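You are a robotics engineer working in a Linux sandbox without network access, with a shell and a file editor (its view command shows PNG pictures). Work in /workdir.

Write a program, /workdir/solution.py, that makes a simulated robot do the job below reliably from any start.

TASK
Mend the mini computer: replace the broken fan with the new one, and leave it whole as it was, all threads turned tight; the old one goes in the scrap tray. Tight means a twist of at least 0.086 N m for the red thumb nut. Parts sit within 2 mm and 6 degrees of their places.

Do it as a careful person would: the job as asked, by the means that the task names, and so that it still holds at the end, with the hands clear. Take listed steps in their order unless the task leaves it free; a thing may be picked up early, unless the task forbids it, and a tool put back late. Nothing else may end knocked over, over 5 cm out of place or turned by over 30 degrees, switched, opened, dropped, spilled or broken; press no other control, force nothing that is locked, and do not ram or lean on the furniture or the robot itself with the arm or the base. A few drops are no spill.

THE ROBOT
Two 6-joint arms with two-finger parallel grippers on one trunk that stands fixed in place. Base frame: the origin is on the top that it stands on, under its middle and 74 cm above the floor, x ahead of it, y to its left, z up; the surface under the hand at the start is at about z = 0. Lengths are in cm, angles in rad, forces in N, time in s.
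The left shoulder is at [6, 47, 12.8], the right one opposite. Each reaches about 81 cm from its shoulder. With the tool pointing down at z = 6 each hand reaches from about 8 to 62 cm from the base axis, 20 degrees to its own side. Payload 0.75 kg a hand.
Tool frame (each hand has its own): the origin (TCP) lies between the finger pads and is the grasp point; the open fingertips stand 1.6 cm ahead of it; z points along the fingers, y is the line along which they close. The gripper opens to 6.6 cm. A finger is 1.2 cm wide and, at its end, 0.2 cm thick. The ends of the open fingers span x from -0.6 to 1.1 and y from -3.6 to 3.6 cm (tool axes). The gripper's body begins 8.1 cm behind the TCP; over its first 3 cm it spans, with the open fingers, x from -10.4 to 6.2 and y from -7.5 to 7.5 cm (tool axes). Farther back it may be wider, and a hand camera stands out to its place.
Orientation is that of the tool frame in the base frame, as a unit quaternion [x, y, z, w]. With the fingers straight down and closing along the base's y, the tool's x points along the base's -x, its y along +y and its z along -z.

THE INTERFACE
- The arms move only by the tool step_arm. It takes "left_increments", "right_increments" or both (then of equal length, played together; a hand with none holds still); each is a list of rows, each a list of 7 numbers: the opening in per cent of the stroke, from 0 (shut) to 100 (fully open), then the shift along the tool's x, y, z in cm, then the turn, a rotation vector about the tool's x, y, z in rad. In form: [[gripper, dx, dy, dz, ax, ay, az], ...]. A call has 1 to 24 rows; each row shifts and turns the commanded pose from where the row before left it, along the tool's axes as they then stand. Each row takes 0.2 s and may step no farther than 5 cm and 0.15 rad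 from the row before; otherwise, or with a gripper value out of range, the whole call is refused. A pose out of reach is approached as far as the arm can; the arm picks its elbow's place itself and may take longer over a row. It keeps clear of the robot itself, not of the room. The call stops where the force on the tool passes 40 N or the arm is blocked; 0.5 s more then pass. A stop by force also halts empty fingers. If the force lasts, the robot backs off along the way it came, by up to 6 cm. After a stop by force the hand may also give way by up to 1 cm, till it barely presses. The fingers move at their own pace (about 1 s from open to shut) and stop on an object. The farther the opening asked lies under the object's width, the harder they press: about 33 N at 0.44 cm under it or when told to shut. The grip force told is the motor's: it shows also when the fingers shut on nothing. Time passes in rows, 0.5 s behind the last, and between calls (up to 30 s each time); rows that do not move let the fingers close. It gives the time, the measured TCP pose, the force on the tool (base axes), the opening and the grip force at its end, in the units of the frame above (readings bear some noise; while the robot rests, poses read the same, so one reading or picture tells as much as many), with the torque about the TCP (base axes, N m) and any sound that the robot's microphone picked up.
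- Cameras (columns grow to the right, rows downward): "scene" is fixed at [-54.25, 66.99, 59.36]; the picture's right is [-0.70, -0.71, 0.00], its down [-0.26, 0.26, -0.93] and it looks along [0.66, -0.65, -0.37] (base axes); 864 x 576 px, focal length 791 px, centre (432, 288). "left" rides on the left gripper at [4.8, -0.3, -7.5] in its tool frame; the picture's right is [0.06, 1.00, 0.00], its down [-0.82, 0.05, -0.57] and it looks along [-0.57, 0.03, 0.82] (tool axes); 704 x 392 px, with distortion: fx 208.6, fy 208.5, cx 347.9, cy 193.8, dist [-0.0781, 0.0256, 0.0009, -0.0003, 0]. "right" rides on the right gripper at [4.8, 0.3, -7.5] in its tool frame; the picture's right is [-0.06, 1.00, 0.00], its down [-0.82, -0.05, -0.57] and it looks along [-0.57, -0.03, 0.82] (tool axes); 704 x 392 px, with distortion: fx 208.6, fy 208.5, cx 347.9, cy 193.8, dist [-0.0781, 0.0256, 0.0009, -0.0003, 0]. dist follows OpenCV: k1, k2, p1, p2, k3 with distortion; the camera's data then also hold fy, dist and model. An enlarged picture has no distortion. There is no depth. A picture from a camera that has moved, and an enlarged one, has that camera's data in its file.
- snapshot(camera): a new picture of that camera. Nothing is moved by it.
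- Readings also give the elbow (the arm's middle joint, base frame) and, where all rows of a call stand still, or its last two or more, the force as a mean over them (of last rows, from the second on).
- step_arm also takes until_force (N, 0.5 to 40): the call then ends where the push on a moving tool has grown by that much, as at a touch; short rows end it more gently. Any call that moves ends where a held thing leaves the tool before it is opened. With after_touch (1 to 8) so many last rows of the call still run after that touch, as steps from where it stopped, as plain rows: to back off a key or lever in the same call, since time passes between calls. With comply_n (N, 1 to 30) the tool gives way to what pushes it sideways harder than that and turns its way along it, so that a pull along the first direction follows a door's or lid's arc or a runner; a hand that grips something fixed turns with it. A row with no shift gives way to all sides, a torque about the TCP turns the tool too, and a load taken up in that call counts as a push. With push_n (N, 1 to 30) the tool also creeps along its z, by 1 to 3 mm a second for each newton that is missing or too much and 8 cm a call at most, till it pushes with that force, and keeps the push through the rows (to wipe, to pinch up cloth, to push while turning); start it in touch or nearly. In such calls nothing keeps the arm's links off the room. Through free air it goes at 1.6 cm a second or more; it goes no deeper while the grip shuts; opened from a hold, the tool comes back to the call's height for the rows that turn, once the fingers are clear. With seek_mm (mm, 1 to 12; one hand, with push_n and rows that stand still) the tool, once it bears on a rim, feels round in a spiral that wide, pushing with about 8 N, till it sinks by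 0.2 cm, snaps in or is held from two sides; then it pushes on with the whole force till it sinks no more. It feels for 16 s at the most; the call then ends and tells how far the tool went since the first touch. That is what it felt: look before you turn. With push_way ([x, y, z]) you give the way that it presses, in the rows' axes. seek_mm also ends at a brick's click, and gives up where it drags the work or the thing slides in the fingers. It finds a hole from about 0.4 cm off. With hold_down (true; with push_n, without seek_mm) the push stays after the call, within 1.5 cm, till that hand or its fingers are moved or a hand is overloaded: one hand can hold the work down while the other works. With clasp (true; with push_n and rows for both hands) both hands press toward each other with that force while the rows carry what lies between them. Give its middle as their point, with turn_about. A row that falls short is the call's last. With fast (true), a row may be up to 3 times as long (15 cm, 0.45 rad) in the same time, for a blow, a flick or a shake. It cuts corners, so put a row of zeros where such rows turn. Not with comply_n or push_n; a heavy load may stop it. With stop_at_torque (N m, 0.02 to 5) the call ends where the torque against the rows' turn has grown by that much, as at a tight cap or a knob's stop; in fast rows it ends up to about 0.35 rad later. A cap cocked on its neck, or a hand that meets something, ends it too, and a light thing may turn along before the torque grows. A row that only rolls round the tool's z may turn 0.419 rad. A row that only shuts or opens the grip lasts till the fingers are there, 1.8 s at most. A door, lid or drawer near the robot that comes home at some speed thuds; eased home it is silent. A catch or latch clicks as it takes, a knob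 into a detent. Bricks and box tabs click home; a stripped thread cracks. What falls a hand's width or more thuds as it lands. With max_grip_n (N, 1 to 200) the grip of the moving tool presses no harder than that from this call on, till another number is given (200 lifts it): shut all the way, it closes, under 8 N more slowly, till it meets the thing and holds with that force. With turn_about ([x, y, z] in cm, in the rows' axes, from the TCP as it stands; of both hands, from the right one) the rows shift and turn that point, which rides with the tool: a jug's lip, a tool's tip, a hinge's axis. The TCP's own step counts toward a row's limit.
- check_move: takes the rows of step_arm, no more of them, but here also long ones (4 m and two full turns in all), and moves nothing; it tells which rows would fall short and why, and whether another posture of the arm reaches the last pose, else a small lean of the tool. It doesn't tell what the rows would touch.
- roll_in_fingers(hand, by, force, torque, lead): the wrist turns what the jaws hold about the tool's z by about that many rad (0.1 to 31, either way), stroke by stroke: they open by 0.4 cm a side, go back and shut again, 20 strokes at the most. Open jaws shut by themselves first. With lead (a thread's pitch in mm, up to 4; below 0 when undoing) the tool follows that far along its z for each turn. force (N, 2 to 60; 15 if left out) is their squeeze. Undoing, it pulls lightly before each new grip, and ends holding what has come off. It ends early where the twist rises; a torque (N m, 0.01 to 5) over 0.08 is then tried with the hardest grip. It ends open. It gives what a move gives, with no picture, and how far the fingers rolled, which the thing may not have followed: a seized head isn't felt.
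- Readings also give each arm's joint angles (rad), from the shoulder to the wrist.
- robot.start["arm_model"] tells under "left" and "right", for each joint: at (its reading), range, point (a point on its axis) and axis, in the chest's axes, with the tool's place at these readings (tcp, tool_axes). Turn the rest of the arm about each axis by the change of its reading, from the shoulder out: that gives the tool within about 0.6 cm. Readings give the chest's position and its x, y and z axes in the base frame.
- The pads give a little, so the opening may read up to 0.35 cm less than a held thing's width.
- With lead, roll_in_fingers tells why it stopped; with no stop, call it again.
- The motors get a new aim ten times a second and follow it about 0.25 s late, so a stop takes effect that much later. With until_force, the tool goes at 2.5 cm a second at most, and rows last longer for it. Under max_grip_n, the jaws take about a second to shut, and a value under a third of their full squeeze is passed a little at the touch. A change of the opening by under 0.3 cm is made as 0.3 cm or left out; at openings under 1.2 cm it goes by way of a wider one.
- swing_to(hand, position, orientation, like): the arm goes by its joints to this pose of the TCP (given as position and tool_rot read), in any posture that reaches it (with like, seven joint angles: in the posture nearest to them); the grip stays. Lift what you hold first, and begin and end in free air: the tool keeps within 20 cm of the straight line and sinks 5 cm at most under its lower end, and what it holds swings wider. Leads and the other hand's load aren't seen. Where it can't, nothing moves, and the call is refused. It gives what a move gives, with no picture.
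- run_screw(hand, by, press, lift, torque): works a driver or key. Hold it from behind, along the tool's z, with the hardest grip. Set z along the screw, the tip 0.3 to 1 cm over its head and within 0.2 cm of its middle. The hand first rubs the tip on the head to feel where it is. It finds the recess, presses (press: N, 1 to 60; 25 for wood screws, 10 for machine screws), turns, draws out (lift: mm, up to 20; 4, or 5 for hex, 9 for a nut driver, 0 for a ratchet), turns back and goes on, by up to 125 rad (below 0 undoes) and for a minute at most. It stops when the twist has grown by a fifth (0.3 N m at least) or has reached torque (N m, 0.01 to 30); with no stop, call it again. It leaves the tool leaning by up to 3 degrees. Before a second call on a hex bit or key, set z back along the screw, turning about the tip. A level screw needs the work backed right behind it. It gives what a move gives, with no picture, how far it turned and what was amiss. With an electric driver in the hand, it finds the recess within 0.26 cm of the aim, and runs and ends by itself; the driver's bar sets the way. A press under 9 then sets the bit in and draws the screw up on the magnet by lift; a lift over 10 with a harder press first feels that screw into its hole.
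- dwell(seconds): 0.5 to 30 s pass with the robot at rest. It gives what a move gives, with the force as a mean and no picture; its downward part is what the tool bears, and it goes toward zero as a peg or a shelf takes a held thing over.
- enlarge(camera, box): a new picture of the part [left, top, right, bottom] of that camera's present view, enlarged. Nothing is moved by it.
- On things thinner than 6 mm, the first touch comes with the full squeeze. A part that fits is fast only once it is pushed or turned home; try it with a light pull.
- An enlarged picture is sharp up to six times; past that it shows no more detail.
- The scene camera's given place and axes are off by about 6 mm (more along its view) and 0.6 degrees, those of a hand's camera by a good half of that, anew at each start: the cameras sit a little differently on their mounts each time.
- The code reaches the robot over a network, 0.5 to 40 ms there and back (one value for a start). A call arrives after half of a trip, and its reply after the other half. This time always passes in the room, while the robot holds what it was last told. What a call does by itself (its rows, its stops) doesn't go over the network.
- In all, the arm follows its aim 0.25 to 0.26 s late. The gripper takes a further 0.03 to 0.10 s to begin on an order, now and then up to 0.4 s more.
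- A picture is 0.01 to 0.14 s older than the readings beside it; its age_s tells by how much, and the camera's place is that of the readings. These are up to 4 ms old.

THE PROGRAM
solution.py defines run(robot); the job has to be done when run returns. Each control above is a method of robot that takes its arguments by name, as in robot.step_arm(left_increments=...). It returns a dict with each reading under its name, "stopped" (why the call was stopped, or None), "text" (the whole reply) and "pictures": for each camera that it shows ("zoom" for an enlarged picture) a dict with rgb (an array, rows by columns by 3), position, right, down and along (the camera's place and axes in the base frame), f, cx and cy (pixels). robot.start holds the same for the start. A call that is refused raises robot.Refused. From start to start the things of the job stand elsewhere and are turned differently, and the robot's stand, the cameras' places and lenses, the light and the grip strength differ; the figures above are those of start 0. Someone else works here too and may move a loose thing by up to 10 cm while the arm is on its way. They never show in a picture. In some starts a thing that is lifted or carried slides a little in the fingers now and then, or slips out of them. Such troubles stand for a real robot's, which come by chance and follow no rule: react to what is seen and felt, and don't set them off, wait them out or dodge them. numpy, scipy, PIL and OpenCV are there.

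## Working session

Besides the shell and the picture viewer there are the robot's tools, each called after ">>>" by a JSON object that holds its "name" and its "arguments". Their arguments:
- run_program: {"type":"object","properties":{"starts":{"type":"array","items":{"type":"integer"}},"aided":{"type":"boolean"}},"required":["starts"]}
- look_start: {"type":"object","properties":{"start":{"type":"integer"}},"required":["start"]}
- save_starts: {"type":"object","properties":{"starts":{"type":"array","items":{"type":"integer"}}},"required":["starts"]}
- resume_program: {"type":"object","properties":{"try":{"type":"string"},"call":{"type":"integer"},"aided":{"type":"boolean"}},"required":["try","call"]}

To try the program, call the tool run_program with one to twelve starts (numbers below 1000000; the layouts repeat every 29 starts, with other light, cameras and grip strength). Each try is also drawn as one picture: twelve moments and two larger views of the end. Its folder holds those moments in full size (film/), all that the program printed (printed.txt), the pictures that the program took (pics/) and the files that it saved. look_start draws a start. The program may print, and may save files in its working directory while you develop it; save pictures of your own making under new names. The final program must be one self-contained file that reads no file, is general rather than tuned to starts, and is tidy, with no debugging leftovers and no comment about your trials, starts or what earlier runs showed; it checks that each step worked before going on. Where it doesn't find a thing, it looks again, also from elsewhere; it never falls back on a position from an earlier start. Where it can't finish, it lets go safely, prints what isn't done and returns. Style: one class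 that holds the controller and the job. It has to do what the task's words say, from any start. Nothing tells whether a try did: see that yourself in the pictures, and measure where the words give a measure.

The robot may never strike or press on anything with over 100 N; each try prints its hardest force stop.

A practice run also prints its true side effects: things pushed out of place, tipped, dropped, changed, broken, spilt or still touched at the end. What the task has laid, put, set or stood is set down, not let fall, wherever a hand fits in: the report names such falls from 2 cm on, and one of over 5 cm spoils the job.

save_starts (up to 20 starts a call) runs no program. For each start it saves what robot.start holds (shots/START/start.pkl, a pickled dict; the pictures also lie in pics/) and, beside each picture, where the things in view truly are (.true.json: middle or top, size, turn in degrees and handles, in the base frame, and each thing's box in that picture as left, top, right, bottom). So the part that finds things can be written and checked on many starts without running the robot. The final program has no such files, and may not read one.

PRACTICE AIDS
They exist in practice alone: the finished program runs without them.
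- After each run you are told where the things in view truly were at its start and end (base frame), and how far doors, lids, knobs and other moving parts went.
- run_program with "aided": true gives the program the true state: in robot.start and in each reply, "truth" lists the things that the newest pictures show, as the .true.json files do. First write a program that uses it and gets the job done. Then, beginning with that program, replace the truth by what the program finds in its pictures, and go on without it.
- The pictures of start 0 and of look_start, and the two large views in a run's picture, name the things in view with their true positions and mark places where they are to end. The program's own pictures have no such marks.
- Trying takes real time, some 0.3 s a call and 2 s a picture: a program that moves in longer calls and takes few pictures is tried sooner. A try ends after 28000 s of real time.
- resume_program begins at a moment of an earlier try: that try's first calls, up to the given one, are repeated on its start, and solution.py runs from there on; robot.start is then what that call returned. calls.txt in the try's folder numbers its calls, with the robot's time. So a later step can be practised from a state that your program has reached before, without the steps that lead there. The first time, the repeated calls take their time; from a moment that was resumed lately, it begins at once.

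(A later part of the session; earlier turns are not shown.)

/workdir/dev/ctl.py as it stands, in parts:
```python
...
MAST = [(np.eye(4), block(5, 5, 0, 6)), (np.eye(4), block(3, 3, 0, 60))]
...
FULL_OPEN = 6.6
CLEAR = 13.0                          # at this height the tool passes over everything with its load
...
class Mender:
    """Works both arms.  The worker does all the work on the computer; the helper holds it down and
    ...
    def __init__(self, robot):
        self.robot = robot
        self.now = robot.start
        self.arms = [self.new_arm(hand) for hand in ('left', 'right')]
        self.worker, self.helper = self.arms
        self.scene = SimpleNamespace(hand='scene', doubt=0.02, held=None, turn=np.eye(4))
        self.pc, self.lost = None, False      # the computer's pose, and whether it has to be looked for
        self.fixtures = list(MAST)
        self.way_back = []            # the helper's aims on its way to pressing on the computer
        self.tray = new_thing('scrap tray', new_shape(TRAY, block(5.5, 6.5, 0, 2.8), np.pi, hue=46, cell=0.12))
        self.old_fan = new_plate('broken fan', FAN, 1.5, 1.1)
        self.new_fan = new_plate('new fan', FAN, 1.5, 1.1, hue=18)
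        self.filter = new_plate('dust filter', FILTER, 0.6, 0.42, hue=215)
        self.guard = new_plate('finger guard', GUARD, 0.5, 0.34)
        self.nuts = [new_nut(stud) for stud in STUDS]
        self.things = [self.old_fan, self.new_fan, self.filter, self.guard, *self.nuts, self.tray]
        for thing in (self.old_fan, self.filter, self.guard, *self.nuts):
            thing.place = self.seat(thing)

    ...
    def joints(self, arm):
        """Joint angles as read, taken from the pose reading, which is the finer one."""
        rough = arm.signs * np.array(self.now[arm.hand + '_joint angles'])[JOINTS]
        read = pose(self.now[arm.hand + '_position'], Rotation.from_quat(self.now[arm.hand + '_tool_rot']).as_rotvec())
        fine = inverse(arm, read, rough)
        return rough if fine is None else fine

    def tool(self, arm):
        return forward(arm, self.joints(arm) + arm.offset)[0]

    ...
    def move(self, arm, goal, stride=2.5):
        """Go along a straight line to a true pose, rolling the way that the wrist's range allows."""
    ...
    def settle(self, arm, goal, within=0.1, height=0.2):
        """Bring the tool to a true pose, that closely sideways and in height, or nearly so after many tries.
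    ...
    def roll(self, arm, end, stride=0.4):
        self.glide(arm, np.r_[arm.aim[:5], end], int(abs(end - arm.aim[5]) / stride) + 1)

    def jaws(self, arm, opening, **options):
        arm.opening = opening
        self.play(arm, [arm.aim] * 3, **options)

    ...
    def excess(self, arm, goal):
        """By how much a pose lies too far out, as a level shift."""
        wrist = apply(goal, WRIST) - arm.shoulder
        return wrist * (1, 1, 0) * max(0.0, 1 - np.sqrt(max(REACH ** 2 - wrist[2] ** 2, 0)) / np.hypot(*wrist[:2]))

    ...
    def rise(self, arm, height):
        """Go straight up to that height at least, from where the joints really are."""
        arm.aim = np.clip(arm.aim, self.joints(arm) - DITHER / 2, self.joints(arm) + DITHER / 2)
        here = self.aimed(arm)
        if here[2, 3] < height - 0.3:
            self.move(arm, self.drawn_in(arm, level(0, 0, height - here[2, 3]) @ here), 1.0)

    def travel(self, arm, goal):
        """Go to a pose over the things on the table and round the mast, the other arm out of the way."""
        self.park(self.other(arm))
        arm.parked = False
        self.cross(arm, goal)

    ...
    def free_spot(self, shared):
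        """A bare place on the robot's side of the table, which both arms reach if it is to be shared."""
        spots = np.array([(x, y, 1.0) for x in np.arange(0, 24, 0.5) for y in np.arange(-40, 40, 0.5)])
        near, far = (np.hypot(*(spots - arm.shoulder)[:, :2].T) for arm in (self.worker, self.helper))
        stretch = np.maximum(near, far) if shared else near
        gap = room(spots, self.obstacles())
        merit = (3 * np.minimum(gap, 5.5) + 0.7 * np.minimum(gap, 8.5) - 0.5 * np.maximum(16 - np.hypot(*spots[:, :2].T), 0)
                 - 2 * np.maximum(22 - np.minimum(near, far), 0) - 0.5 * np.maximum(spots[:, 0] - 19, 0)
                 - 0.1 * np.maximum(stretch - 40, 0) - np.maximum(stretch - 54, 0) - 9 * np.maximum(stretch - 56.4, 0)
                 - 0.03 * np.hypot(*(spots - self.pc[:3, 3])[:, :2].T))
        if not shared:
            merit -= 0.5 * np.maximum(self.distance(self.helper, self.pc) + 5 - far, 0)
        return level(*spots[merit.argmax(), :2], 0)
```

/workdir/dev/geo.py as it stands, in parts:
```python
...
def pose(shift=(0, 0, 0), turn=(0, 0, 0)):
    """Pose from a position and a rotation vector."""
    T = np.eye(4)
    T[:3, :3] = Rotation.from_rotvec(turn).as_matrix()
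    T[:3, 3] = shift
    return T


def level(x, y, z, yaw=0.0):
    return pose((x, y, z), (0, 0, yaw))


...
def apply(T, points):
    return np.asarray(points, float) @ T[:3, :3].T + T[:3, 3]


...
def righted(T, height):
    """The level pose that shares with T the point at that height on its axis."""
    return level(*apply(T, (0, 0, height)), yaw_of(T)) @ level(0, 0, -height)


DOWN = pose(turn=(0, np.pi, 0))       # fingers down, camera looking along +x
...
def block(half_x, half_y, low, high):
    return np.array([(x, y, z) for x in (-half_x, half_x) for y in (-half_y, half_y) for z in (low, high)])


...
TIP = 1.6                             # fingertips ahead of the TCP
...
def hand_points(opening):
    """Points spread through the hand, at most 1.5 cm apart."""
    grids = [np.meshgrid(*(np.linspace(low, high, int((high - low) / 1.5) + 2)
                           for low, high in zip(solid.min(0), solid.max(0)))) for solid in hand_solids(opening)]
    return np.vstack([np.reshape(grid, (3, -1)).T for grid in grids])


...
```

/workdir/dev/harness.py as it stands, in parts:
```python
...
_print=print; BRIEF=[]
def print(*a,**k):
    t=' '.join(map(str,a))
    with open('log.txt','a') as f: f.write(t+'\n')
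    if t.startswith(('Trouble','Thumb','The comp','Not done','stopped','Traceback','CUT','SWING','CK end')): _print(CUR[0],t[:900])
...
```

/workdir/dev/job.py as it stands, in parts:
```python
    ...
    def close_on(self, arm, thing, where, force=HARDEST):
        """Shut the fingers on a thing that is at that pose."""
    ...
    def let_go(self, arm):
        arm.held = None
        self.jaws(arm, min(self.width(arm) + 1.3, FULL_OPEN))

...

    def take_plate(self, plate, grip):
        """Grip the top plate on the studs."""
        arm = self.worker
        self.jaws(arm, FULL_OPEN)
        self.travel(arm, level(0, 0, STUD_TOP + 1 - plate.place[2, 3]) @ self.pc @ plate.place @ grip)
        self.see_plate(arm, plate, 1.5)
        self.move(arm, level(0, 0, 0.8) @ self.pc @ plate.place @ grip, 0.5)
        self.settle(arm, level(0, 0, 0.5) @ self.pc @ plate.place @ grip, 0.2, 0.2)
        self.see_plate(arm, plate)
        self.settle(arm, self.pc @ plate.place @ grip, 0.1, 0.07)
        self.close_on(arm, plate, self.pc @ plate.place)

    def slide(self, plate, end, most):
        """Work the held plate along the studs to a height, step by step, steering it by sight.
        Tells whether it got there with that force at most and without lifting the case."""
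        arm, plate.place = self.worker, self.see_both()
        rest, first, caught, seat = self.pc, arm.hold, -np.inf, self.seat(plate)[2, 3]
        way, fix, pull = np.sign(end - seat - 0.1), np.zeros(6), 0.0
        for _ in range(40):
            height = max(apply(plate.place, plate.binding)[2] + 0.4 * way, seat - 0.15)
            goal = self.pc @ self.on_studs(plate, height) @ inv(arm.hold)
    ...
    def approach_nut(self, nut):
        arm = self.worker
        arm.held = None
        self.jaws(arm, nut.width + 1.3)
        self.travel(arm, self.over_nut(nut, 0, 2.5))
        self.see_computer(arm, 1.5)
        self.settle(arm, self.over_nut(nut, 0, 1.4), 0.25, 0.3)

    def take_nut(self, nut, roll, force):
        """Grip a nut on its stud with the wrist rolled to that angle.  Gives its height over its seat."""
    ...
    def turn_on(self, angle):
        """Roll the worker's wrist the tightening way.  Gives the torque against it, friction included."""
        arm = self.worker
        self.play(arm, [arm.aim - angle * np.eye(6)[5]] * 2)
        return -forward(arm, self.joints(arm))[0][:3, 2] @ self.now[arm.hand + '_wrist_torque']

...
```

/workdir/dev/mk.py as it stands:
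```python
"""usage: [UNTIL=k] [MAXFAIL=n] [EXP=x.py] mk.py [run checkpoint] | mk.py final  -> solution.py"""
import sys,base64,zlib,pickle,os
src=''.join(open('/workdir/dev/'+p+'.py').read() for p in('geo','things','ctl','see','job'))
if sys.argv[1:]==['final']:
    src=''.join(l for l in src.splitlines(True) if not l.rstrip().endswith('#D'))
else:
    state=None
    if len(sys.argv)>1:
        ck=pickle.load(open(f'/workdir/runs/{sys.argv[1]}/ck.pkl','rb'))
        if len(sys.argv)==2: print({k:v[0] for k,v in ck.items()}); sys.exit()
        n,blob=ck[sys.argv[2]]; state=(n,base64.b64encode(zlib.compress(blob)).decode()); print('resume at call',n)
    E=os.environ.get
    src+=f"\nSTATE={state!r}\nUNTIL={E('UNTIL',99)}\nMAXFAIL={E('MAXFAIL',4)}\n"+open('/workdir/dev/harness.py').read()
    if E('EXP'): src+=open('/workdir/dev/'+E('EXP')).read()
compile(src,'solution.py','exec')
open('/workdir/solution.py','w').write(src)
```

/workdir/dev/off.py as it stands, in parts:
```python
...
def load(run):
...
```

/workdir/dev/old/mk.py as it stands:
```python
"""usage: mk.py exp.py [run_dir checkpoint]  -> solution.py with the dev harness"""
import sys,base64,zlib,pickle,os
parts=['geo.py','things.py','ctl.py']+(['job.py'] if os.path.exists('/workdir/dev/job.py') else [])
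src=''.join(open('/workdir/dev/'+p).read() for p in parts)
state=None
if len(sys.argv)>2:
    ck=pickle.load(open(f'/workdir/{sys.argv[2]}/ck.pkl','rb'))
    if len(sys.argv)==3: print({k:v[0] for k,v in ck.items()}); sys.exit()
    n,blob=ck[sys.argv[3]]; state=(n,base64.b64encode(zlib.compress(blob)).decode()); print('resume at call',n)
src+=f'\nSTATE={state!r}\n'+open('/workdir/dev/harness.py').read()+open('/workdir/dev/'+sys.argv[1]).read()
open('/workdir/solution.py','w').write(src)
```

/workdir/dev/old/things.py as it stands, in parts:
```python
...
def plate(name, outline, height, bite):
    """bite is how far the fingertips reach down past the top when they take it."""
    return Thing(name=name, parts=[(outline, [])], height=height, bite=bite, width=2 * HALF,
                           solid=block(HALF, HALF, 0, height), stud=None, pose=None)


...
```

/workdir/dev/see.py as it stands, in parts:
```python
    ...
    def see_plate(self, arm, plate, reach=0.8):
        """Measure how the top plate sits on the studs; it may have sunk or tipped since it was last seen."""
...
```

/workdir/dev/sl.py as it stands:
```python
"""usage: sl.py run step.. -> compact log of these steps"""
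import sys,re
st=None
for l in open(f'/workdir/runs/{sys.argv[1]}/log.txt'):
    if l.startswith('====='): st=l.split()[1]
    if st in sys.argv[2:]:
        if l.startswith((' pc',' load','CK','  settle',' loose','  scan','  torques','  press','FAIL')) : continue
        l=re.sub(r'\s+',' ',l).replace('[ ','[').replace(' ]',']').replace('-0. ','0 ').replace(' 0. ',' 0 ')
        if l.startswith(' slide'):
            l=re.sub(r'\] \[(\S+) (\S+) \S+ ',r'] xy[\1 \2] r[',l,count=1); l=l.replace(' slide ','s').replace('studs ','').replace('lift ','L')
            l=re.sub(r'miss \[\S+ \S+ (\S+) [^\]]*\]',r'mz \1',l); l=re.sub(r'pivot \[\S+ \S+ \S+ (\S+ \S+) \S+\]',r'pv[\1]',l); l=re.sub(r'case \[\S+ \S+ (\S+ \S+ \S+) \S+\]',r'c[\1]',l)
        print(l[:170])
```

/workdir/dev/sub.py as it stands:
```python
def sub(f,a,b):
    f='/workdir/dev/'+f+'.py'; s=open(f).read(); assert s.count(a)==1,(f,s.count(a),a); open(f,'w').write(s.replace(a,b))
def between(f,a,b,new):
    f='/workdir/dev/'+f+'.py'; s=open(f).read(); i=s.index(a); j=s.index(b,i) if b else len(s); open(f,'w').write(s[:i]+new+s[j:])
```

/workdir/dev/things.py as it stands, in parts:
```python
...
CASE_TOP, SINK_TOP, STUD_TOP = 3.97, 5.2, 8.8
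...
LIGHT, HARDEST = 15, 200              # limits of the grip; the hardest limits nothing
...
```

```bash
cd /workdir; awk '/===== 9/,/===== 11/' runs/042_start151/log.txt | sed 's/  */ /g' | cut -c1-150 | grep -v '^ scan' | head -110; python3 dev/sl.py 042_start93 9 | grep -A1 twists | cut -c1-260
```

```text
===== 9 screw on the first nut
CK 9 call 631 t 1725.9 real 1383
 loose 252 0.97 [ 2. 2.1 -1. -0. 0.2 0. ]
 loose 253 0.97 [-0.4 -1.1 0.2 0.1 0.4 -0. ]
 settle 2 [ 1.8 -1.1 -0.8 0.1 -0.1 0.2]
 loose 254 0.91 [ 0. -0.4 0.3 -0.1 0.3 0. ]
 settle 1 [-0. 0.7 -0.8 0.1 0.1 -0.2]
 shut 1.45 32.9 [ 3.7 -0.7 20.6]
 load 255 0.81 [-0. -0. 0.1 -0.3 0.3 0. ]
 pc 256 0.92 [34.322 -0.652 7.85 ] [-92.908 0.511]
 settle 2 [ 0.9 -0.7 2. -0.2 0.2 0.2]
 pc 257 0.95 [34.285 -0.728 7.81 ] [-93.156 0.541]
 load 258 0.96 [-0.1 0. -0.5 -0.3 -0.2 -0. ]
 settle 5 [-0.1 0.3 -1.1 0.2 -0.2 0. ]
 pc 259 0.94 [34.267 -0.773 7.793] [-93.032 0.601]
 load 260 0.96 [ 0. 0. 0. 0. -0.5 -0. ]
 dipped [[-0.2, -0.0, -0.3]] 3.4
 settle 6 [ 0.2 1.1 -1.2 -0.1 0.1 0. ]
 pc 261 0.93 [34.267 -0.752 7.786] [-93.081 0.533]
 load 262 0.95 [-0. -0.1 0. -0.5 0.2 -0. ]
 settle 8 [-0. 0.1 2.7 0.1 -0.1 0.1]
 pc 263 0.95 [34.279 -0.778 7.805] [-93.134 0.578]
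 load 264 0.96 [ 0.2 0.1 0.2 0.5 -0.9 -0. ]
 dipped [[0.1, -0.3, 2.6]] -1.24
 settle 1 [ 0.1 0. 1.4 0. 0.4 -0. ]
 pc 265 0.94 [34.259 -0.782 7.796] [-93.168 0.504]
 load 266 0.89 [-0.1 -0. -0.1 -0.3 0.5 -0. ]
 settle 5 [ 0.1 0.4 1.6 -0.1 0.1 -0.2]
 pc 267 0.93 [34.282 -0.774 7.794] [-93.11 0.514]
 load 268 1.0 [-0. 0. -0.1 0.1 -0.3 0. ]
 dipped [[0.2, -0.1, -0.7]] 2.71
 settle 3 [-0.6 -0.9 0.2 0.2 -0.1 0. ]
 pc 269 0.93 [34.294 -0.769 7.79 ] [-93.099 0.462]
 load 270 0.95 [ 0.2 -0. 0.3 -0.4 -0. -0. ]
 settle 6 [-0.5 0. 0.6 -0. -0.2 -0. ]
 pc 271 0.94 [34.258 -0.792 7.812] [-93.147 0.521]
 load 272 0.91 [-0.1 0. -0.1 0.4 -0.5 0. ]
 dipped [[0.2, -0.2, -0.5]] 2.12
 settle 1 [ 0.9 -0.1 2.1 0.2 0.4 0. ]
 pc 273 0.93 [34.259 -0.767 7.771] [-93.118 0.484]
 load 274 0.96 [ 0.1 -0. 0.1 -0.3 0.1 0. ]
 settle 4 [-0. 0.6 -1. -0. -0.1 0. ]
 pc 275 0.94 [34.259 -0.784 7.79 ] [-92.861 0.531]
 load 276 0.95 [ 0. -0.1 -2.2 -0.4 -0.4 0. ]
 dipped [[0.7, -0.2, -4.2]] -0.96
 pc 277 0.94 [34.271 -0.759 7.797] [-92.8 0.596]
 settle 2 [-1.1 0.8 0.4 -0.2 -0.1 -0. ]
 pc 278 0.96 [34.286 -0.716 7.742] [-92.82 0.332]
 nut [0.061 0.032 0.527] 0.82
 settle 1 [-0.7 0.3 -0.9 -0.1 -0. 0.1]
 shut 1.5 16.1 [ 0.7 -0.4 20.7]
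 pc 279 0.96 [34.261 -0.73 7.754] [-92.886 0.256]
 nut [ 0.034 -0.002 0.442] 0.89
 settle 6 [-0. 0.6 -2.2 -0.1 -0.1 -0. ]
 shut 1.5 12.4 [ 0.1 -0.6 22. ]
 pc 280 0.94 [34.253 -0.78 7.743] [-92.674 0.309]
 nut [ 0.033 -0.004 0.375] 0.89
 settle 1 [ 0.5 0.4 -0.3 -0. -0.1 0. ]
 shut 1.5 12.3 [-0.4 -0.4 20.1]
 pc 281 0.94 [34.239 -0.778 7.738] [-92.713 0.272]
 nut [ 0.034 -0.005 0.311] 0.89
 settle 2 [-0.5 -0.8 -1.3 0.1 -0.1 0. ]
 shut 1.5 12.3 [ 0.6 0.8 21.1]
 pc 282 0.93 [34.273 -0.773 7.743] [-92.615 0.395]
 nut [ 0.015 -0.013 0.269] 0.82
 settle 1 [ 0.4 0.2 -1. 0. 0.2 -0.1]
 shut 1.5 12.4 [-0.5 -0.1 20.8]
 pc 283 0.94 [34.279 -0.767 7.729] [-92.647 0.356]
 nut [ 0.019 -0.022 0.184] 0.85
 shut 1.5 12.7 [-0.3 0.6 19.7]
 pc 284 0.93 [34.256 -0.771 7.749] [-92.596 0.344]
 nut [ 0.019 -0.017 0.129] 0.86
 shut 1.47 16.2 [ 0.9 0. 20.3]
CUT stopped in row 16 (right hand): the held thing left the tool; the commanded pose is now the measured one []
Trouble: the right arm stopped: stopped in row 16 (right hand): the held thing left the tool; the commanded pose is now the measured one
 tracking 0.30952380952380953
 pc 285 0.9 [33.845 -1.135 7.778] [-89.852 0.455]
 settle 2 [-0.1 0.3 2.8 -0. 0.1 -0. ]
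 friction 0.059
 pc 286 0.91 [33.842 -1.091 7.74 ] [-89.762 0.203]
 nut [ 0.024 -0.011 0.085] 0.88
 settle 4 [-0. -1.1 1.1 0.1 0.1 -0.1]
 shut 1.47 32.6 [ 0. 1.2 18.7]
 twists [0. 0.15 0.17 0.15 0.19] 1.47
 pc 287 0.89 [33.878 -1.15 7.73 ] [-89.987 0.294]
 nut [ 0.045 -0.021 0.05 ] 0.94
Thumb nut tightened to about 0.17 N m.
===== 10 screw on the second nut
CK 10 call 817 t 2252.7 real 1797
 loose 288 0.96 [ 1.4 0.7 -1.4 0.1 0.3 0. ]
 loose 289 0.0 
Trouble: the thumb nut is not where it was
FAIL at call 825 see_loose:1045 < pick_up:1085 < fetch:1137 < screw_on:1467 < attempt:1526
CK f2 call 825 t 2265.4 real 1803
 loose 292 0.94 [ 0.2 -0.5 -1.2 0.1 0.2 0. ]
 loose 293 0.94 [-0.5 -0.7 0.4 0.1 0.6 0. ]
 settle 2 [ 0.2 0.3 -0.7 -0.1 -0. 0. ]
 loose 294 0.9 [-0.4 -0.3 0.3 -0.1 0.2 -0. ]
 settle 2 [-0.5 -1.1 0. 0. -0.3 0.2]
 shut 1.47 32.8 [ 4.3 1.1 19.7]
 load 295 0.93 [ 0.6 -0. -0.1 -0.1 0.1 0. ]
 pc 296 0.9 [33.871 -1.053 7.86 ] [-89.777 0.5 ]
 settle 3 [ 0.8 0. -1.2 -0. 0.2 0. ]
 pc 297 0.96 [33.778 -1.141 7.823] [-89.983 0.646]
 load 298 0.95 [ 0.1 -0.2 -0. -0.6 -0.9 -0. ]
 settle 1 [-0.1 0.3 1.2 0. 0.4 -0.1]
 pc 299 0.97 [33.798 -1.163 7.821] [-89.948 0.529]
 load 300 0.96 [-0.1 0. -0.2 -0.4 0.1 0. ]
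 dipped [[0.0, -0.4, -1.5]] 0.69
 pc 301 0.96 [33.826 -1.163 7.8 ] [-89.901 0.563]
 twists [0. 0.04 0.02 0.01 -0.01 0.02 0.04 0.01 0 0.04 0.02 0.04 0.01 0.01 0 -0.02 0.01 0.05 0.01 -0.02 0.03 0.05 0.03 0.03] 1.46 
 tracking 0.514018691588785 
--
 twists [0. 0.01 -0.02 -0.01 0.02 0 0 0.02 -0.01 0.01 0.03 0.05 0.06 0.03 0.01 0.03 0.04 0.06 0.09 0.08 0.08 0.16 0.13 0.21] 1.46 
 nut [-0.107 0.034 0.067] 0.77 
```

```bash
cd /workdir; cat > dev/z2.py <<'E'
def exp(m):
    arm=m.worker
    for nut in m.nuts:
        m.approach_nut(nut)
        m.roll(arm,-1.5)
        fr=[-m.turn_on(-0.08) for _ in range(10)]
        m.take_nut(nut,-1.5,HARDEST)
        tw=[]; q=[]
        for k in range(34):
            tw.append(-m.turn_on(-0.05)-np.mean(fr[1:])); q.append(m.joints(arm)[5]+1.5)
        _print('friction',np.round(fr,2),'\nundo',np.round(tw,2),'\nangle',np.round(q,2))
        m.let_go(arm); m.rise(arm,CLEAR)
E
EXP=z2.py python3 dev/mk.py 042_start98 end
```

```text
resume at call 1002
```

>>> {"name": "resume_program", "arguments": {"try": "042_start98", "call": 1002}}

```text
start 98: the program ran to its end; ended at 2364 s after 117 calls; force stops 0; side effects: none; picture: runs/043_start98/film.png
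truly, at the start (base frame, cm): mini computer middle [30.9, 0.4, 4.4], turned -136.0 degrees; new fan middle [25.0, -28.2, 0.8], turned -42.0 degrees; dust filter middle [30.9, 0.4, 7.0], turned -136.0 degrees; finger guard middle [30.9, 0.4, 7.5], turned -136.0 degrees; red thumb nut middle [30.9, 3.3, 8.3], turned -136.0 degrees; red thumb nut middle [30.8, -2.4, 8.3], turned -136.0 degrees; broken fan middle [30.9, 0.4, 5.9], turned -136.0 degrees; scrap tray top [8.6, -16.6, 0.4], turned 25.0 degrees; leaflet middle [56.6, -11.3, 13.3], turned -96.0 degrees; scrap tray middle [8.6, -16.6, 1.4], turned 25.0 degrees
truly, at the end (base frame, cm): mini computer middle [30.6, 0.7, 4.4], turned -136.0 degrees; new fan middle [30.6, 0.7, 6.0], turned -136.0 degrees; dust filter middle [30.5, 0.7, 7.0], turned -137.0 degrees; finger guard middle [30.6, 0.8, 7.6], turned -137.0 degrees; red thumb nut middle [30.6, 3.6, 8.4], turned -37.0 degrees; red thumb nut middle [30.5, -2.1, 8.4], turned -70.0 degrees; broken fan middle [8.6, -16.2, 1.2], turned 25.0 degrees; scrap tray top [8.6, -16.6, 0.4], turned 25.0 degrees; leaflet middle [56.6, -11.3, 13.3], turned -96.0 degrees; scrap tray middle [8.6, -16.6, 1.4], turned 25.0 degrees
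friction [0.07 0.08 0.06 0.05 0.04 0.07 0.05 0.06 0.04 0.05] 
undo [ 0.18  0.12  0.16  0.1   0.12  0.09  0.12  0.08  0.05  0.08  0.07  0.03  0.06  0.04  0.02  0.03  0.01  0.04  0.01  0.01 -0.03  0.08  0.04  0.02  0.01  0.04 -0.01  0.03 -0.02  0.02 -0.02  0.02  0.    0.01] 
angle [0.04 0.09 0.14 0.19 0.24 0.29 0.34 0.39 0.44 0.49 0.54 0.59 0.64 0.69 0.74 0.79 0.84 0.89 0.93 1.   1.04 1.09 1.14 1.18 1.24 1.28 1.34 1.39 1.44 1.49 1.54 1.59 1.64 1.69]
friction [0.03 0.06 0.07 0.04 0.04 0.06 0.08 0.06 0.05 0.03] 
undo [ 0.19  0.15  0.11  0.1   0.18  0.18  0.2   0.15  0.12  0.11  0.1   0.09  0.14  0.09  0.07  0.05  0.03  0.05  0.07  0.05  0.04  0.04  0.04 -0.01 -0.01 -0.01  0.01  0.    0.04  0.05  0.03  0.02  0.03  0.03] 
angle [0.04 0.09 0.14 0.19 0.24 0.29 0.34 0.39 0.44 0.49 0.54 0.59 0.64 0.69 0.74 0.79 0.84 0.89 0.94 0.99 1.04 1.09 1.14 1.19 1.24 1.29 1.34 1.39 1.44 1.49 1.54 1.59 1.64 1.69]
0 CK end call 1119 t 2364.0 real 2090
```

```bash
cd /workdir; python3 dev/sl.py 042_start63 4 7 | cut -c1-140 | head -60
```

```text
===== 4 take off the filter 
 plan [-4.8 -4.8 4.] spin -0.2 roll 0 gap 1.58 fixed 1.95 pull 28.0 3.14 0.29 
 plate 65 0.84 [-0.1 -0.1 -0.2 -0.5 1.1 -0.1] 
 plate 67 0.87 [-0.4 0 -0.3 0.4 -0.3 -0.1] 
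 shut 4.9 32.8 [19.3 -0.4 17.6] 
s2.4 L-7.74 [6.71 6.84] xy[0.1 0] r[0.9 -0.8 -1.] mz 3. pv[0.2 0.3] c[0.2 -0.1 0.1] 
s3.1 L-7.22 [6.77 6.86] xy[-0.5 0.6] r[0.5 -0.8 -0.1] mz 3.8 pv[0. 0.1] c[0.1 0.2 0] 
s6.2 L-7.16 [6.78 6.89] xy[-0.2 0.4] r[0.8 -0.7 0.] mz 3.8 pv[0 0.2] c[0.1 0.1 0] 
s9.2 L-10.26 [6.81 6.93] xy[0 0.3] r[0.8 -0.9 0.] mz 3.7 pv[0.1 0] c[0 0 0] 
s11.2 L-10.07 [6.97 7.08] xy[-0.2 0] r[0.6 -0.9 -0.] mz 2.4 pv[0 0] c[0.1 0.1 0] 
s12.7 L-10.51 [7.19 7.33] xy[-0.3 0.1] r[0.9 -1. -0.2] mz 1.9 pv[0.1 -0.1] c[-0.1 0.1 0] 
s14.1 L-10.6 [7.42 7.56] xy[-0.4 -0.1] r[0.9 -1.1 0.1] mz 1.8 pv[-0.1 -0.1] c[0 -0.1 0] 
s15.8 L-11.54 [7.62 7.76] xy[-0.7 0] r[0.9 -1.1 0.] mz 2. pv[-0.2 -0.2] c[0 0 0] 
s15.0 L-9.28 [8.13 7.98] xy[-1. -0.1] r[1.4 3.5 -0.] mz -1. pv[0.3 4.] c[0.1 0 -0.1] 
s2.3 L-8.4 [8.98 8.19] xy[-0.8 -0.1] r[1.1 12.4 -0.] mz -4.5 pv[0 16.8] c[0 0 0] 
Trouble: the dust filter binds on the other stud 
 plan [-3.6 3.6 4.] spin -0.2 roll -0.5 gap 0.81 fixed 0.81 pull 22.9 3.14 0.29 
 plate 93 0.72 [-0.3 0.2 18.5 1.3 12.1 -0.7] 
 plate 95 0.88 [0.1 0.3 18.5 1.2 13.7 -0.8] 
 shut 4.9 33.0 [-11.7 1.1 17.2] 
s3.0 L-1.78 [8.27 8.19] xy[0.6 -0.2] r[-0.5 0.7 0.3] mz 3.1 pv[0.3 0] c[0.6 -0.1 0.2] 
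s7.0 L-3.49 [8.29 8.19] xy[0 -0.1] r[-1.1 0.4 0.2] mz 4.1 pv[0.2 0] c[0.6 -0.1 0.3] 
s10.5 L-2.04 [8.35 8.19] xy[-0.5 0.1] r[-1.3 1. -0.4] mz 3.6 pv[0.1 0] c[1. 0 0.3] 
s13.9 L-3.39 [8.41 8.24] xy[-0.4 0] r[-1.3 1.1 -0.7] mz 3.6 pv[0.1 0] c[0.9 0.1 0.3] 
s3.9 L-0.3 [8.4 8.28] xy[-0.3 -0.1] r[-0.8 1. -0.6] mz 4. pv[0.1 0.1] c[-0.1 -0.4 -0.2] 
s7.7 L-2.7 [8.4 8.31] xy[-0.1 -0.2] r[-0.6 0.7 0.1] mz 3.9 pv[0.3 0.1] c[0 -0.2 -0.1] 
s11.6 L-1.09 [8.46 8.32] xy[-0.9 0.2] r[-1.2 0.9 0.1] mz 4. pv[0.2 0] c[0.1 -0.1 0] 
s15.1 L-4.16 [8.53 8.35] xy[-0.4 0.4] r[-1.4 1.1 -0.1] mz 3.5 pv[0.1 0.1] c[0 0 -0.1] 
s6.4 L-2.75 [9.96 9.64] xy[-2.4 -0.1] r[-1.9 2.7 -0.2] mz -8.9 pv[0 -0.1] c[-0.2 0 -0.1] 
 down [-3. 3.2 0.7 0.6 0.5 0.] 5.83 
===== 7 fit the filter 
Trouble: the dust filter is not where it was 
 shut 4.9 32.1 [-11.4 0.4 17.9] 
 dipped [[-0.5, 0.1, -3.1], [-0.3, -0.1, -1.9]] 1.73 
s-3.9 L5.41 [8.79 8.61] xy[-0.5 -0.2] r[-1.4 1.2 -0.2] mz -4. pv[-0.2 -0.2] c[0 0.1 0] 
s-7.6 L7.0 [8.8 8.59] xy[-0.2 -0.3] r[-1.2 1.8 -0.3] mz -3.8 pv[-0.1 -0.2] c[0 0 0.] 
s-11.0 L10.95 [8.73 8.57] xy[-0.1 -0.4] r[-1. 1.3 0.5] mz -3.5 pv[-0.1 -0.2] c[-0.3 0 0] 
s-13.2 L10.36 [8.54 8.39] xy[0. -0.2] r[-0.8 1.3 -0.] mz -2.2 pv[0.1 0] c[-0.3 0 0] 
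s-9.7 L4.96 [8.12 7.59] xy[-0.5 -0.3] r[-1.2 6.4 -0.2] mz 3.6 pv[0.1 5.8] c[-0.1 0 0.1] 
s-7.9 L3.88 [8.12 7.32] xy[-0.8 -0.5] r[-1. 10.5 -0.7] mz -1.9 pv[-0.2 15.1] c[0.1 0 0] 
Trouble: the dust filter binds on the other stud 
 plate 226 0.88 [-0.5 -0.5 10.4 -0.9 10.8 -0.7] 
 plate 228 0.88 [-0.6 -0.5 10.3 -0.9 10.3 -0.7] 
 shut 4.93 32.7 [20.5 -0.4 18.1] 
s-3.8 L0.07 [8.15 8.27] xy[-0.3 -0.1] r[1.2 -0.6 -0.2] mz -4.6 pv[-0.1 -0.2] c[0.3 -0.1 0] 
s-7.0 L4.74 [8.15 8.28] xy[-0.3 0] r[0.9 -1. -0.2] mz -3.9 pv[-0.1 -0.1] c[0.2 -0.1 0] 
s-9.5 L10.83 [8.09 8.25] xy[-1.1 -0.1] r[0.9 -1.4 0.2] mz -3.1 pv[-0.3 -0.1] c[0 -0.1 0.1] 
s-11.0 L8.85 [7.86 8.03] xy[-0.8 0] r[1.3 -1.2 -0.1] mz -1.9 pv[-0.2 -0.2] c[0.1 -0.1 0.1] 
s-12.0 L10.77 [7.59 7.74] xy[-0.7 -0.1] r[1.3 -0.8 -0.1] mz -1.2 pv[-0.1 0] c[0 -0.1 0.1] 
s-12.0 L8.71 [7.17 7.29] xy[-0.1 -0.2] r[0.9 -0.9 0.1] mz 0 pv[-0.2 -0.2] c[0.2 -0.2 0] 
s-12.3 L11.19 [6.81 6.82] xy[-0.1 -0.1] r[0.3 0.1 0.1] mz -0.3 pv[-0.1 0] c[0.1 -0.1 0] 
s-13.7 L11.47 [6.71 6.69] xy[-0.3 0] r[-0.2 0.2 0.1] mz -1.7 pv[-0.2 0.1] c[0.2 -0.1 0.2] 
 plate 248 0.95 [-0.1 -0.2 0.1 0.3 0.4 0.1] 
```

```bash
cd /workdir; awk '/===== 7/,/===== 8/' runs/042_start33/log.txt | sed 's/  */ /g' | cut -c1-170 | grep -v -E '^ (torques|pc|load|slide)' | head -40;  grep ' down' runs/042_start33/log.txt
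```

```text
===== 7 fit the filter
CK 7 call 473 t 1196.6 real 1040
 loose 178 0.99 [ 2.7 -0.5 -0.4 -0.1 0.1 -0.1]
 loose 179 0.0 
Trouble: the dust filter is not where it was
FAIL at call 481 see_loose:1045 < pick_up:1085 < fetch:1137 < fit_plate:1446 < attempt:1526
CK f1 call 481 t 1208.3 real 1046
 scan left 181 dust filter False [ 0.18 31.944 0. ] 0.86
 loose 182 0.98 [-0.4 -0.1 -0.7 -0.2 0.1 0.1]
 loose 183 0.93 [-0.2 0.5 0.2 -0.2 0. 0. ]
 settle 2 [-0.2 0.3 0.2 -0.3 -0.1 0.1]
 loose 184 0.86 [-0.1 0. 0.1 -0.1 -0. 0.1]
CUT None ["left hand out of reach, approached as far as the arm can: row 4 (row 4: the arm would meet the robot's body; short by 0.3 cm and 0.017 rad)"]
Trouble: the left arm stopped: out of reach
FAIL at call 514 play:572 < shake:619 < settle:627 < pick_up:1088 < fetch:1137 < fit_plate:1446 < attempt:1526
CK f2 call 514 t 1317.4 real 1096
 loose 185 0.99 [ 0.6 -0.5 -0. -0.1 0. -0.1]
 loose 186 0.93 [-0.6 0.4 0. -0.2 -0.1 0.1]
 settle 3 [ 0.5 1.9 0.4 -0.5 -0.3 0.5]
 loose 187 0.85 [-0.1 0.3 0.1 -0. 0.1 0. ]
 settle 1 [ 0.4 -0.1 -0. -0. 0.1 0. ]
 shut 4.92 33.4 [-12.8 0.1 17.8]
 settle 5 [ 0.4 -0.5 -0. 0. -0.1 0. ]
 settle 1 [-0.4 0.1 -0.2 -0.1 -0.2 -0. ]
 dipped [[-0.4, -0.3, -1.9], [-0.4, -0.3, -2.2]] 2.54
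 plate 213 0.97 [-0.4 0. 0.3 -0.1 -0. 0.1]
===== 8 fit the guard
  down [-1.4 -2.1  1.3 -0.8  0.5 -0.2] 2.19
  down [-0.6 -0.7  0.7 -0.6  0.3  0.2] 9.04
  down [ 3.4  1.3  0.6  0.3 -0.9  0.1] 5.27
  down [ 2.6  0.2  0.1 -0.1 -0.7  0. ] 14.28
  down [ 0.9  2.5  0.8  0.8 -0.1  0. ] 9.2
  down [-2.   0.1 -0.1  0.   0.5 -0.1] 0.7
```

View /workdir/runs/042_start33/film.png

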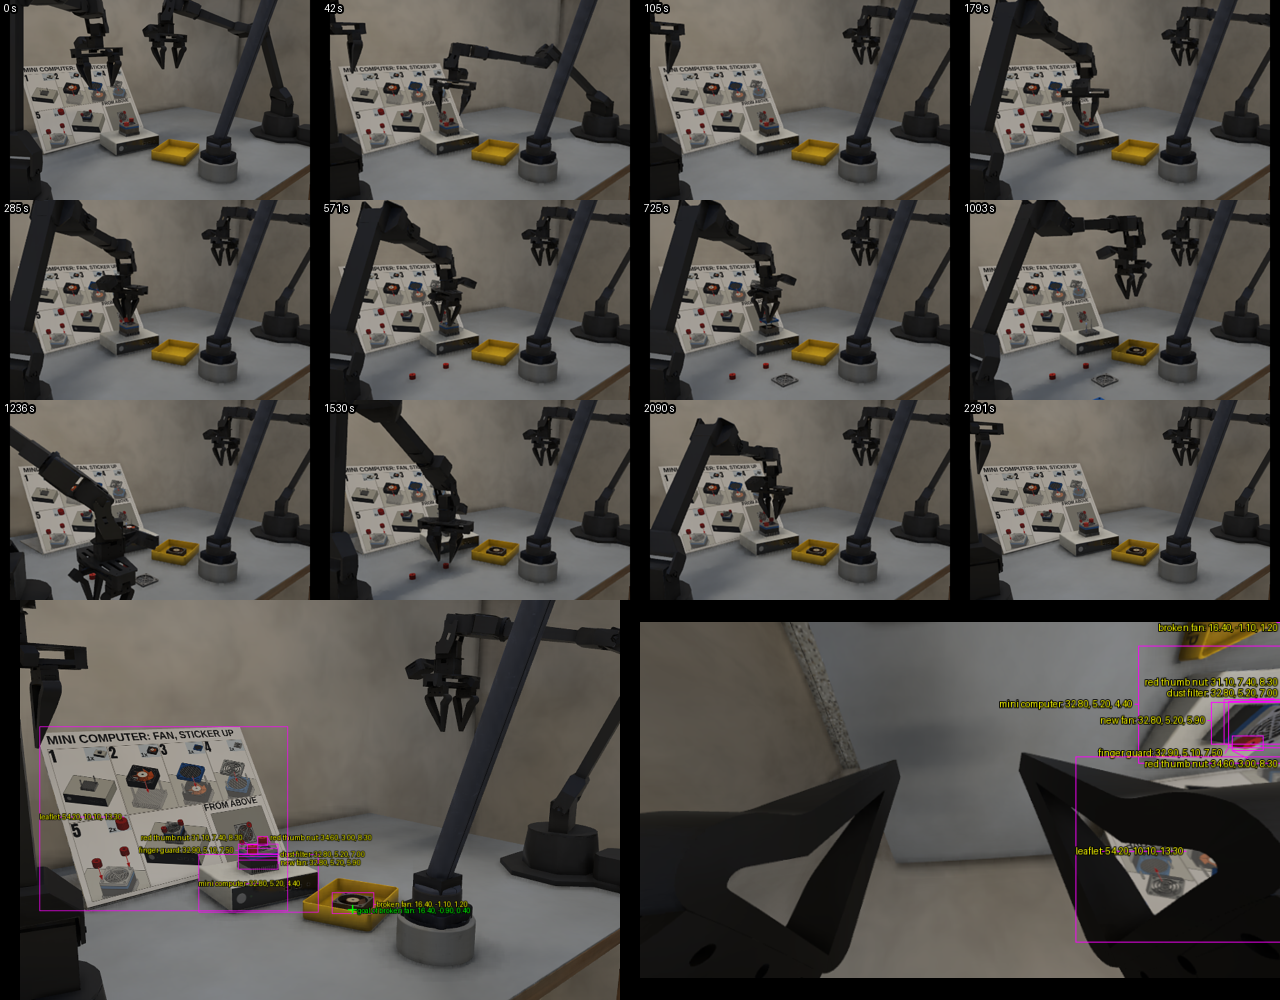

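```bash
cd /workdir; cat > /tmp/q1.py <<'E'
import pickle,numpy as np,sys
src=''.join(open('/workdir/dev/'+p+'.py').read() for p in('geo','things','ctl','see','job'))
exec(src)
np.set_printoptions(precision=2,suppress=True)
ck=pickle.load(open('/workdir/runs/042_start33/ck.pkl','rb'))
for k in ('7','f2'):
    m=Mender.__new__(Mender); m.__dict__.update(pickle.loads(ck[k][1]))
    a=m.worker
    print(k,a.aim,m.tool(a)[:3,3],a.shoulder,[(t.name,t.pose[:3,3]) for t in m.things if t.pose is not None])
T=m.tool(a); P=apply(T,hand_points(6.6)); d=np.hypot(*(P-a.shoulder)[:,:2].T)
for z in range(0,26,3):
    s=(P[:,2]>=z)&(P[:,2]<z+3)
    if s.any(): print(z,d[s].min().round(1))
E
python3 /tmp/q1.py
```

```text
7 [ 1.    0.51  1.23 -0.06  1.39 -0.69] [33.43  5.95  9.72] [ 6.   46.99 12.78] [('broken fan', array([16.5 , -1.22,  0.48])), ('dust filter', array([ 1. , 25.5,  0. ])), ('finger guard', array([ 9.5, 17. ,  0. ])), ('thumb nut', array([19., 16.,  0.])), ('thumb nut', array([19., 26.,  0.])), ('scrap tray', array([16.48, -1.06,  0.12]))]
f2 [ 1.98 -0.41  2.75 -0.05  0.81  0.38] [ 0.24 33.21  1.76] [ 6.   46.99 12.78] [('broken fan', array([16.5 , -1.22,  0.48])), ('dust filter', array([ 0.24, 32.05, -0.04])), ('finger guard', array([ 9.5, 17. ,  0. ])), ('thumb nut', array([19., 16.,  0.])), ('thumb nut', array([19., 26.,  0.])), ('scrap tray', array([16.48, -1.06,  0.12]))]
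0 12.5
3 11.9
6 8.7
9 8.7
12 10.2
15 10.2
18 10.2
21 10.2
```

```bash
cd /workdir; cat > /tmp/ed3.py <<'E'
exec(open('/workdir/dev/sub.py').read())
sub('things',"        self.fixtures = list(MAST)\n","        self.fixtures = MAST + [(level(*arm.shoulder[:2], 0), block(7, 7, 0, 22)) for arm in self.arms]\n")
sub('ctl',"- 2 * np.maximum(22 - np.minimum(near, far), 0)","- 1.2 * np.maximum(25 - np.minimum(near, far), 0)")
between('job',"    def take_plate(","    def slide(",'''    def take_plate(self, plate, grip):
        """Grip the top plate on the studs, leaning as it leans if the arm reaches so far."""
        arm = self.worker

        def tool_at(above):
            goal = level(0, 0, above) @ self.pc @ plate.place @ grip
            return righted(goal @ DOWN, -TIP) @ DOWN if self.excess(arm, goal).any() else goal
        self.jaws(arm, FULL_OPEN)
        self.travel(arm, tool_at(STUD_TOP + 1 - plate.place[2, 3]))
        self.see_plate(arm, plate, 1.5)
        self.move(arm, tool_at(0.8), 0.5)
        self.settle(arm, tool_at(0.5), 0.2, 0.2)
        self.see_plate(arm, plate)
        self.settle(arm, tool_at(0), 0.1, 0.07)
        self.close_on(arm, plate, self.pc @ plate.place)

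''')
E
python3 /tmp/ed3.py; cat dev/p3.py | head -30; cat dev/p4.py | head -30; python3 -c "
import json;d=json.load(open('/workdir/shots/3/pics/000_scene.true.json'));print(json.dumps(d)[:900])"
```

```text
__name__='x'
exec(open('/workdir/dev/b5.py').read())
exec(open('/workdir/solution.py').read())
print=_print
import time
for s in map(int,sys.argv[1:] or range(29)):
    d=layout(s); st=pickle.load(open(f'/workdir/shots/{s}/start.pkl','rb'))
    m=Mender(SimpleNamespace(start=st)); P=lambda n:level(*d[n]['centre'][:2],0,np.radians(d[n]['yaw']))
    m.search=lambda *a:P('mini computer'); m.find_computer()
    m.new_fan.pose=P('new fan'); m.tray.pose=P('scrap tray') if 'scrap tray' in d else None
    for th in (*m.nuts,m.guard,m.filter):
        th.place=None; th.pose=m.free_spot(False)
    print(s,end=' ')
    t=time.process_time(); grip,*press=m.plan_hold(m.old_fan); t=time.process_time()-t
    arm=m.helper; outset=pressing(*press,1); wrist=pose(apply(outset,WRIST))
    q0=inverse(arm,level(*wrist[:2,3],19,m.bearing(arm,wrist))@DOWN,np.array([arm.aim[0],0,1.3,0,1.8,0]))
    q=inverse(arm,outset,np.r_[q0[:3],0,-.8,0]); qs=[q]
    for b in(.8,.6,.4,.2,0): qs.append(inverse(arm,pressing(*press,b),qs[-1]))
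    low=min(apply(forward(arm,q0+(q-q0)*k)[0],hand_points(0))[:,2].min() for k in np.linspace(0,1,11))
    print('      t',round(t,1),qs[0].round(1),qs[-1].round(1),'low',low.round(1),flush=True)
__name__='x'
exec(open('/workdir/dev/b5.py').read())
exec(open('/workdir/solution.py').read())
print=_print
s=int(sys.argv[1])
d=layout(s); st=pickle.load(open(f'/workdir/shots/{s}/start.pkl','rb'))
m=Mender(SimpleNamespace(start=st)); P=lambda n:level(*d[n]['centre'][:2],0,np.radians(d[n]['yaw']))
m.search=lambda *a:P('mini computer'); m.find_computer()
m.new_fan.pose=P('new fan'); m.tray.pose=P('scrap tray') if 'scrap tray' in d else None
for th in (*m.nuts,m.guard,m.filter):
    th.place=None; th.pose=m.free_spot(False)
print([(t.name,t.pose[:2,3].round(1)) for t in m.things if t.pose is not None], m.pc[:2,3], np.degrees(yaw_of(m.pc)))
hand=hand_points(0); doubt = 0.07 * np.linalg.norm(hand - (PAD, 0, TIP), axis=1)
for spot in [(1.8,-4.8),(3.6,-4.8),(4.2,3),(-3.6,2.4),(-4.8,.6),(-4.8,-4.8),(-4.8,2.4),(0,4.2)]:
  for spin in (-.4,0,.4,.8):
    b=m.bearing(m.helper,m.pc)+spin
    points=np.array([apply(pressing(apply(m.pc,(*spot,CASE_TOP)),b,0,back),hand) for back in (0,.4,1)])
    case,*others=m.obstacles()
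    behind = apply(m.pc, CASE_SOLID)[:, 0].max() + 2 + 0.5 * points[..., 2] - points[..., 0]
    print(spot,spin,'case %.2f others %.2f mast %.2f behind %.2f'%(room(points[:, doubt>.35], [case]).min(), room(points, others).min(), room(points, MAST).min(),behind.min()))
{"time_s": 0.0, "things": [{"name": "mini computer", "centre": [20.2, 8.7, 4.4], "size": [16.0, 13.0, 8.8], "yaw": -21.0, "tilt": 0, "foot_top_z": [0.0, 8.8], "box": [345, 341, 493, 481]}, {"name": "new fan", "centre": [15.9, -4.9, 0.8], "size": [5.0, 5.0, 1.5], "yaw": 10.0, "tilt": 0, "foot_top_z": [0.0, 1.5], "box": [493, 357, 547, 404]}, {"name": "dust filter", "centre": [20.2, 8.7, 7.0], "size": [5.0, 5.0, 0.6], "yaw": -21.0, "tilt": 0, "foot_top_z": [6.7, 7.3], "box": [389, 363, 443, 399]}, {"name": "finger guard", "centre": [20.2, 8.7, 7.5], "size": [5.0, 5.0, 0.5], "yaw": -21.0, "tilt": 0, "foot_top_z": [7.3, 7.8], "box": [390, 354, 443, 396]}, {"name": "red thumb nut", "centre": [17.6, 7.6, 8.3], "size": [1.6, 1.6, 1.1], "yaw": -21.0, "tilt": 0, "foot_top_z": [7.8, 8.9], "box": [431, 368, 445, 385]}, {"name": "red thumb nut", "centre": [22.8, 9.8, 8.3], "size": [1.6, 1.6, 1.1], "Traceback (most recent call last):
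  File "/tmp/ed3.py", line 2, in <module>
    sub('things',"        self.fixtures = list(MAST)\n","        self.fixtures = MAST + [(level(*arm.shoulder[:2], 0), block(7, 7, 0, 22)) for arm in self.arms]\n")
    ~~~^^^^^^^^^^^^^^^^^^^^^^^^^^^^^^^^^^^^^^^^^^^^^^^^^^^^^^^^^^^^^^^^^^^^^^^^^^^^^^^^^^^^^^^^^^^^^^^^^^^^^^^^^^^^^^^^^^^^^^^^^^^^^^^^^^^^^^^^^^^^^^^^^^^^^^^^^^^^^
  File "<string>", line 2, in sub
AssertionError: ('/workdir/dev/things.py', 0, '        self.fixtures = list(MAST)\n')
```

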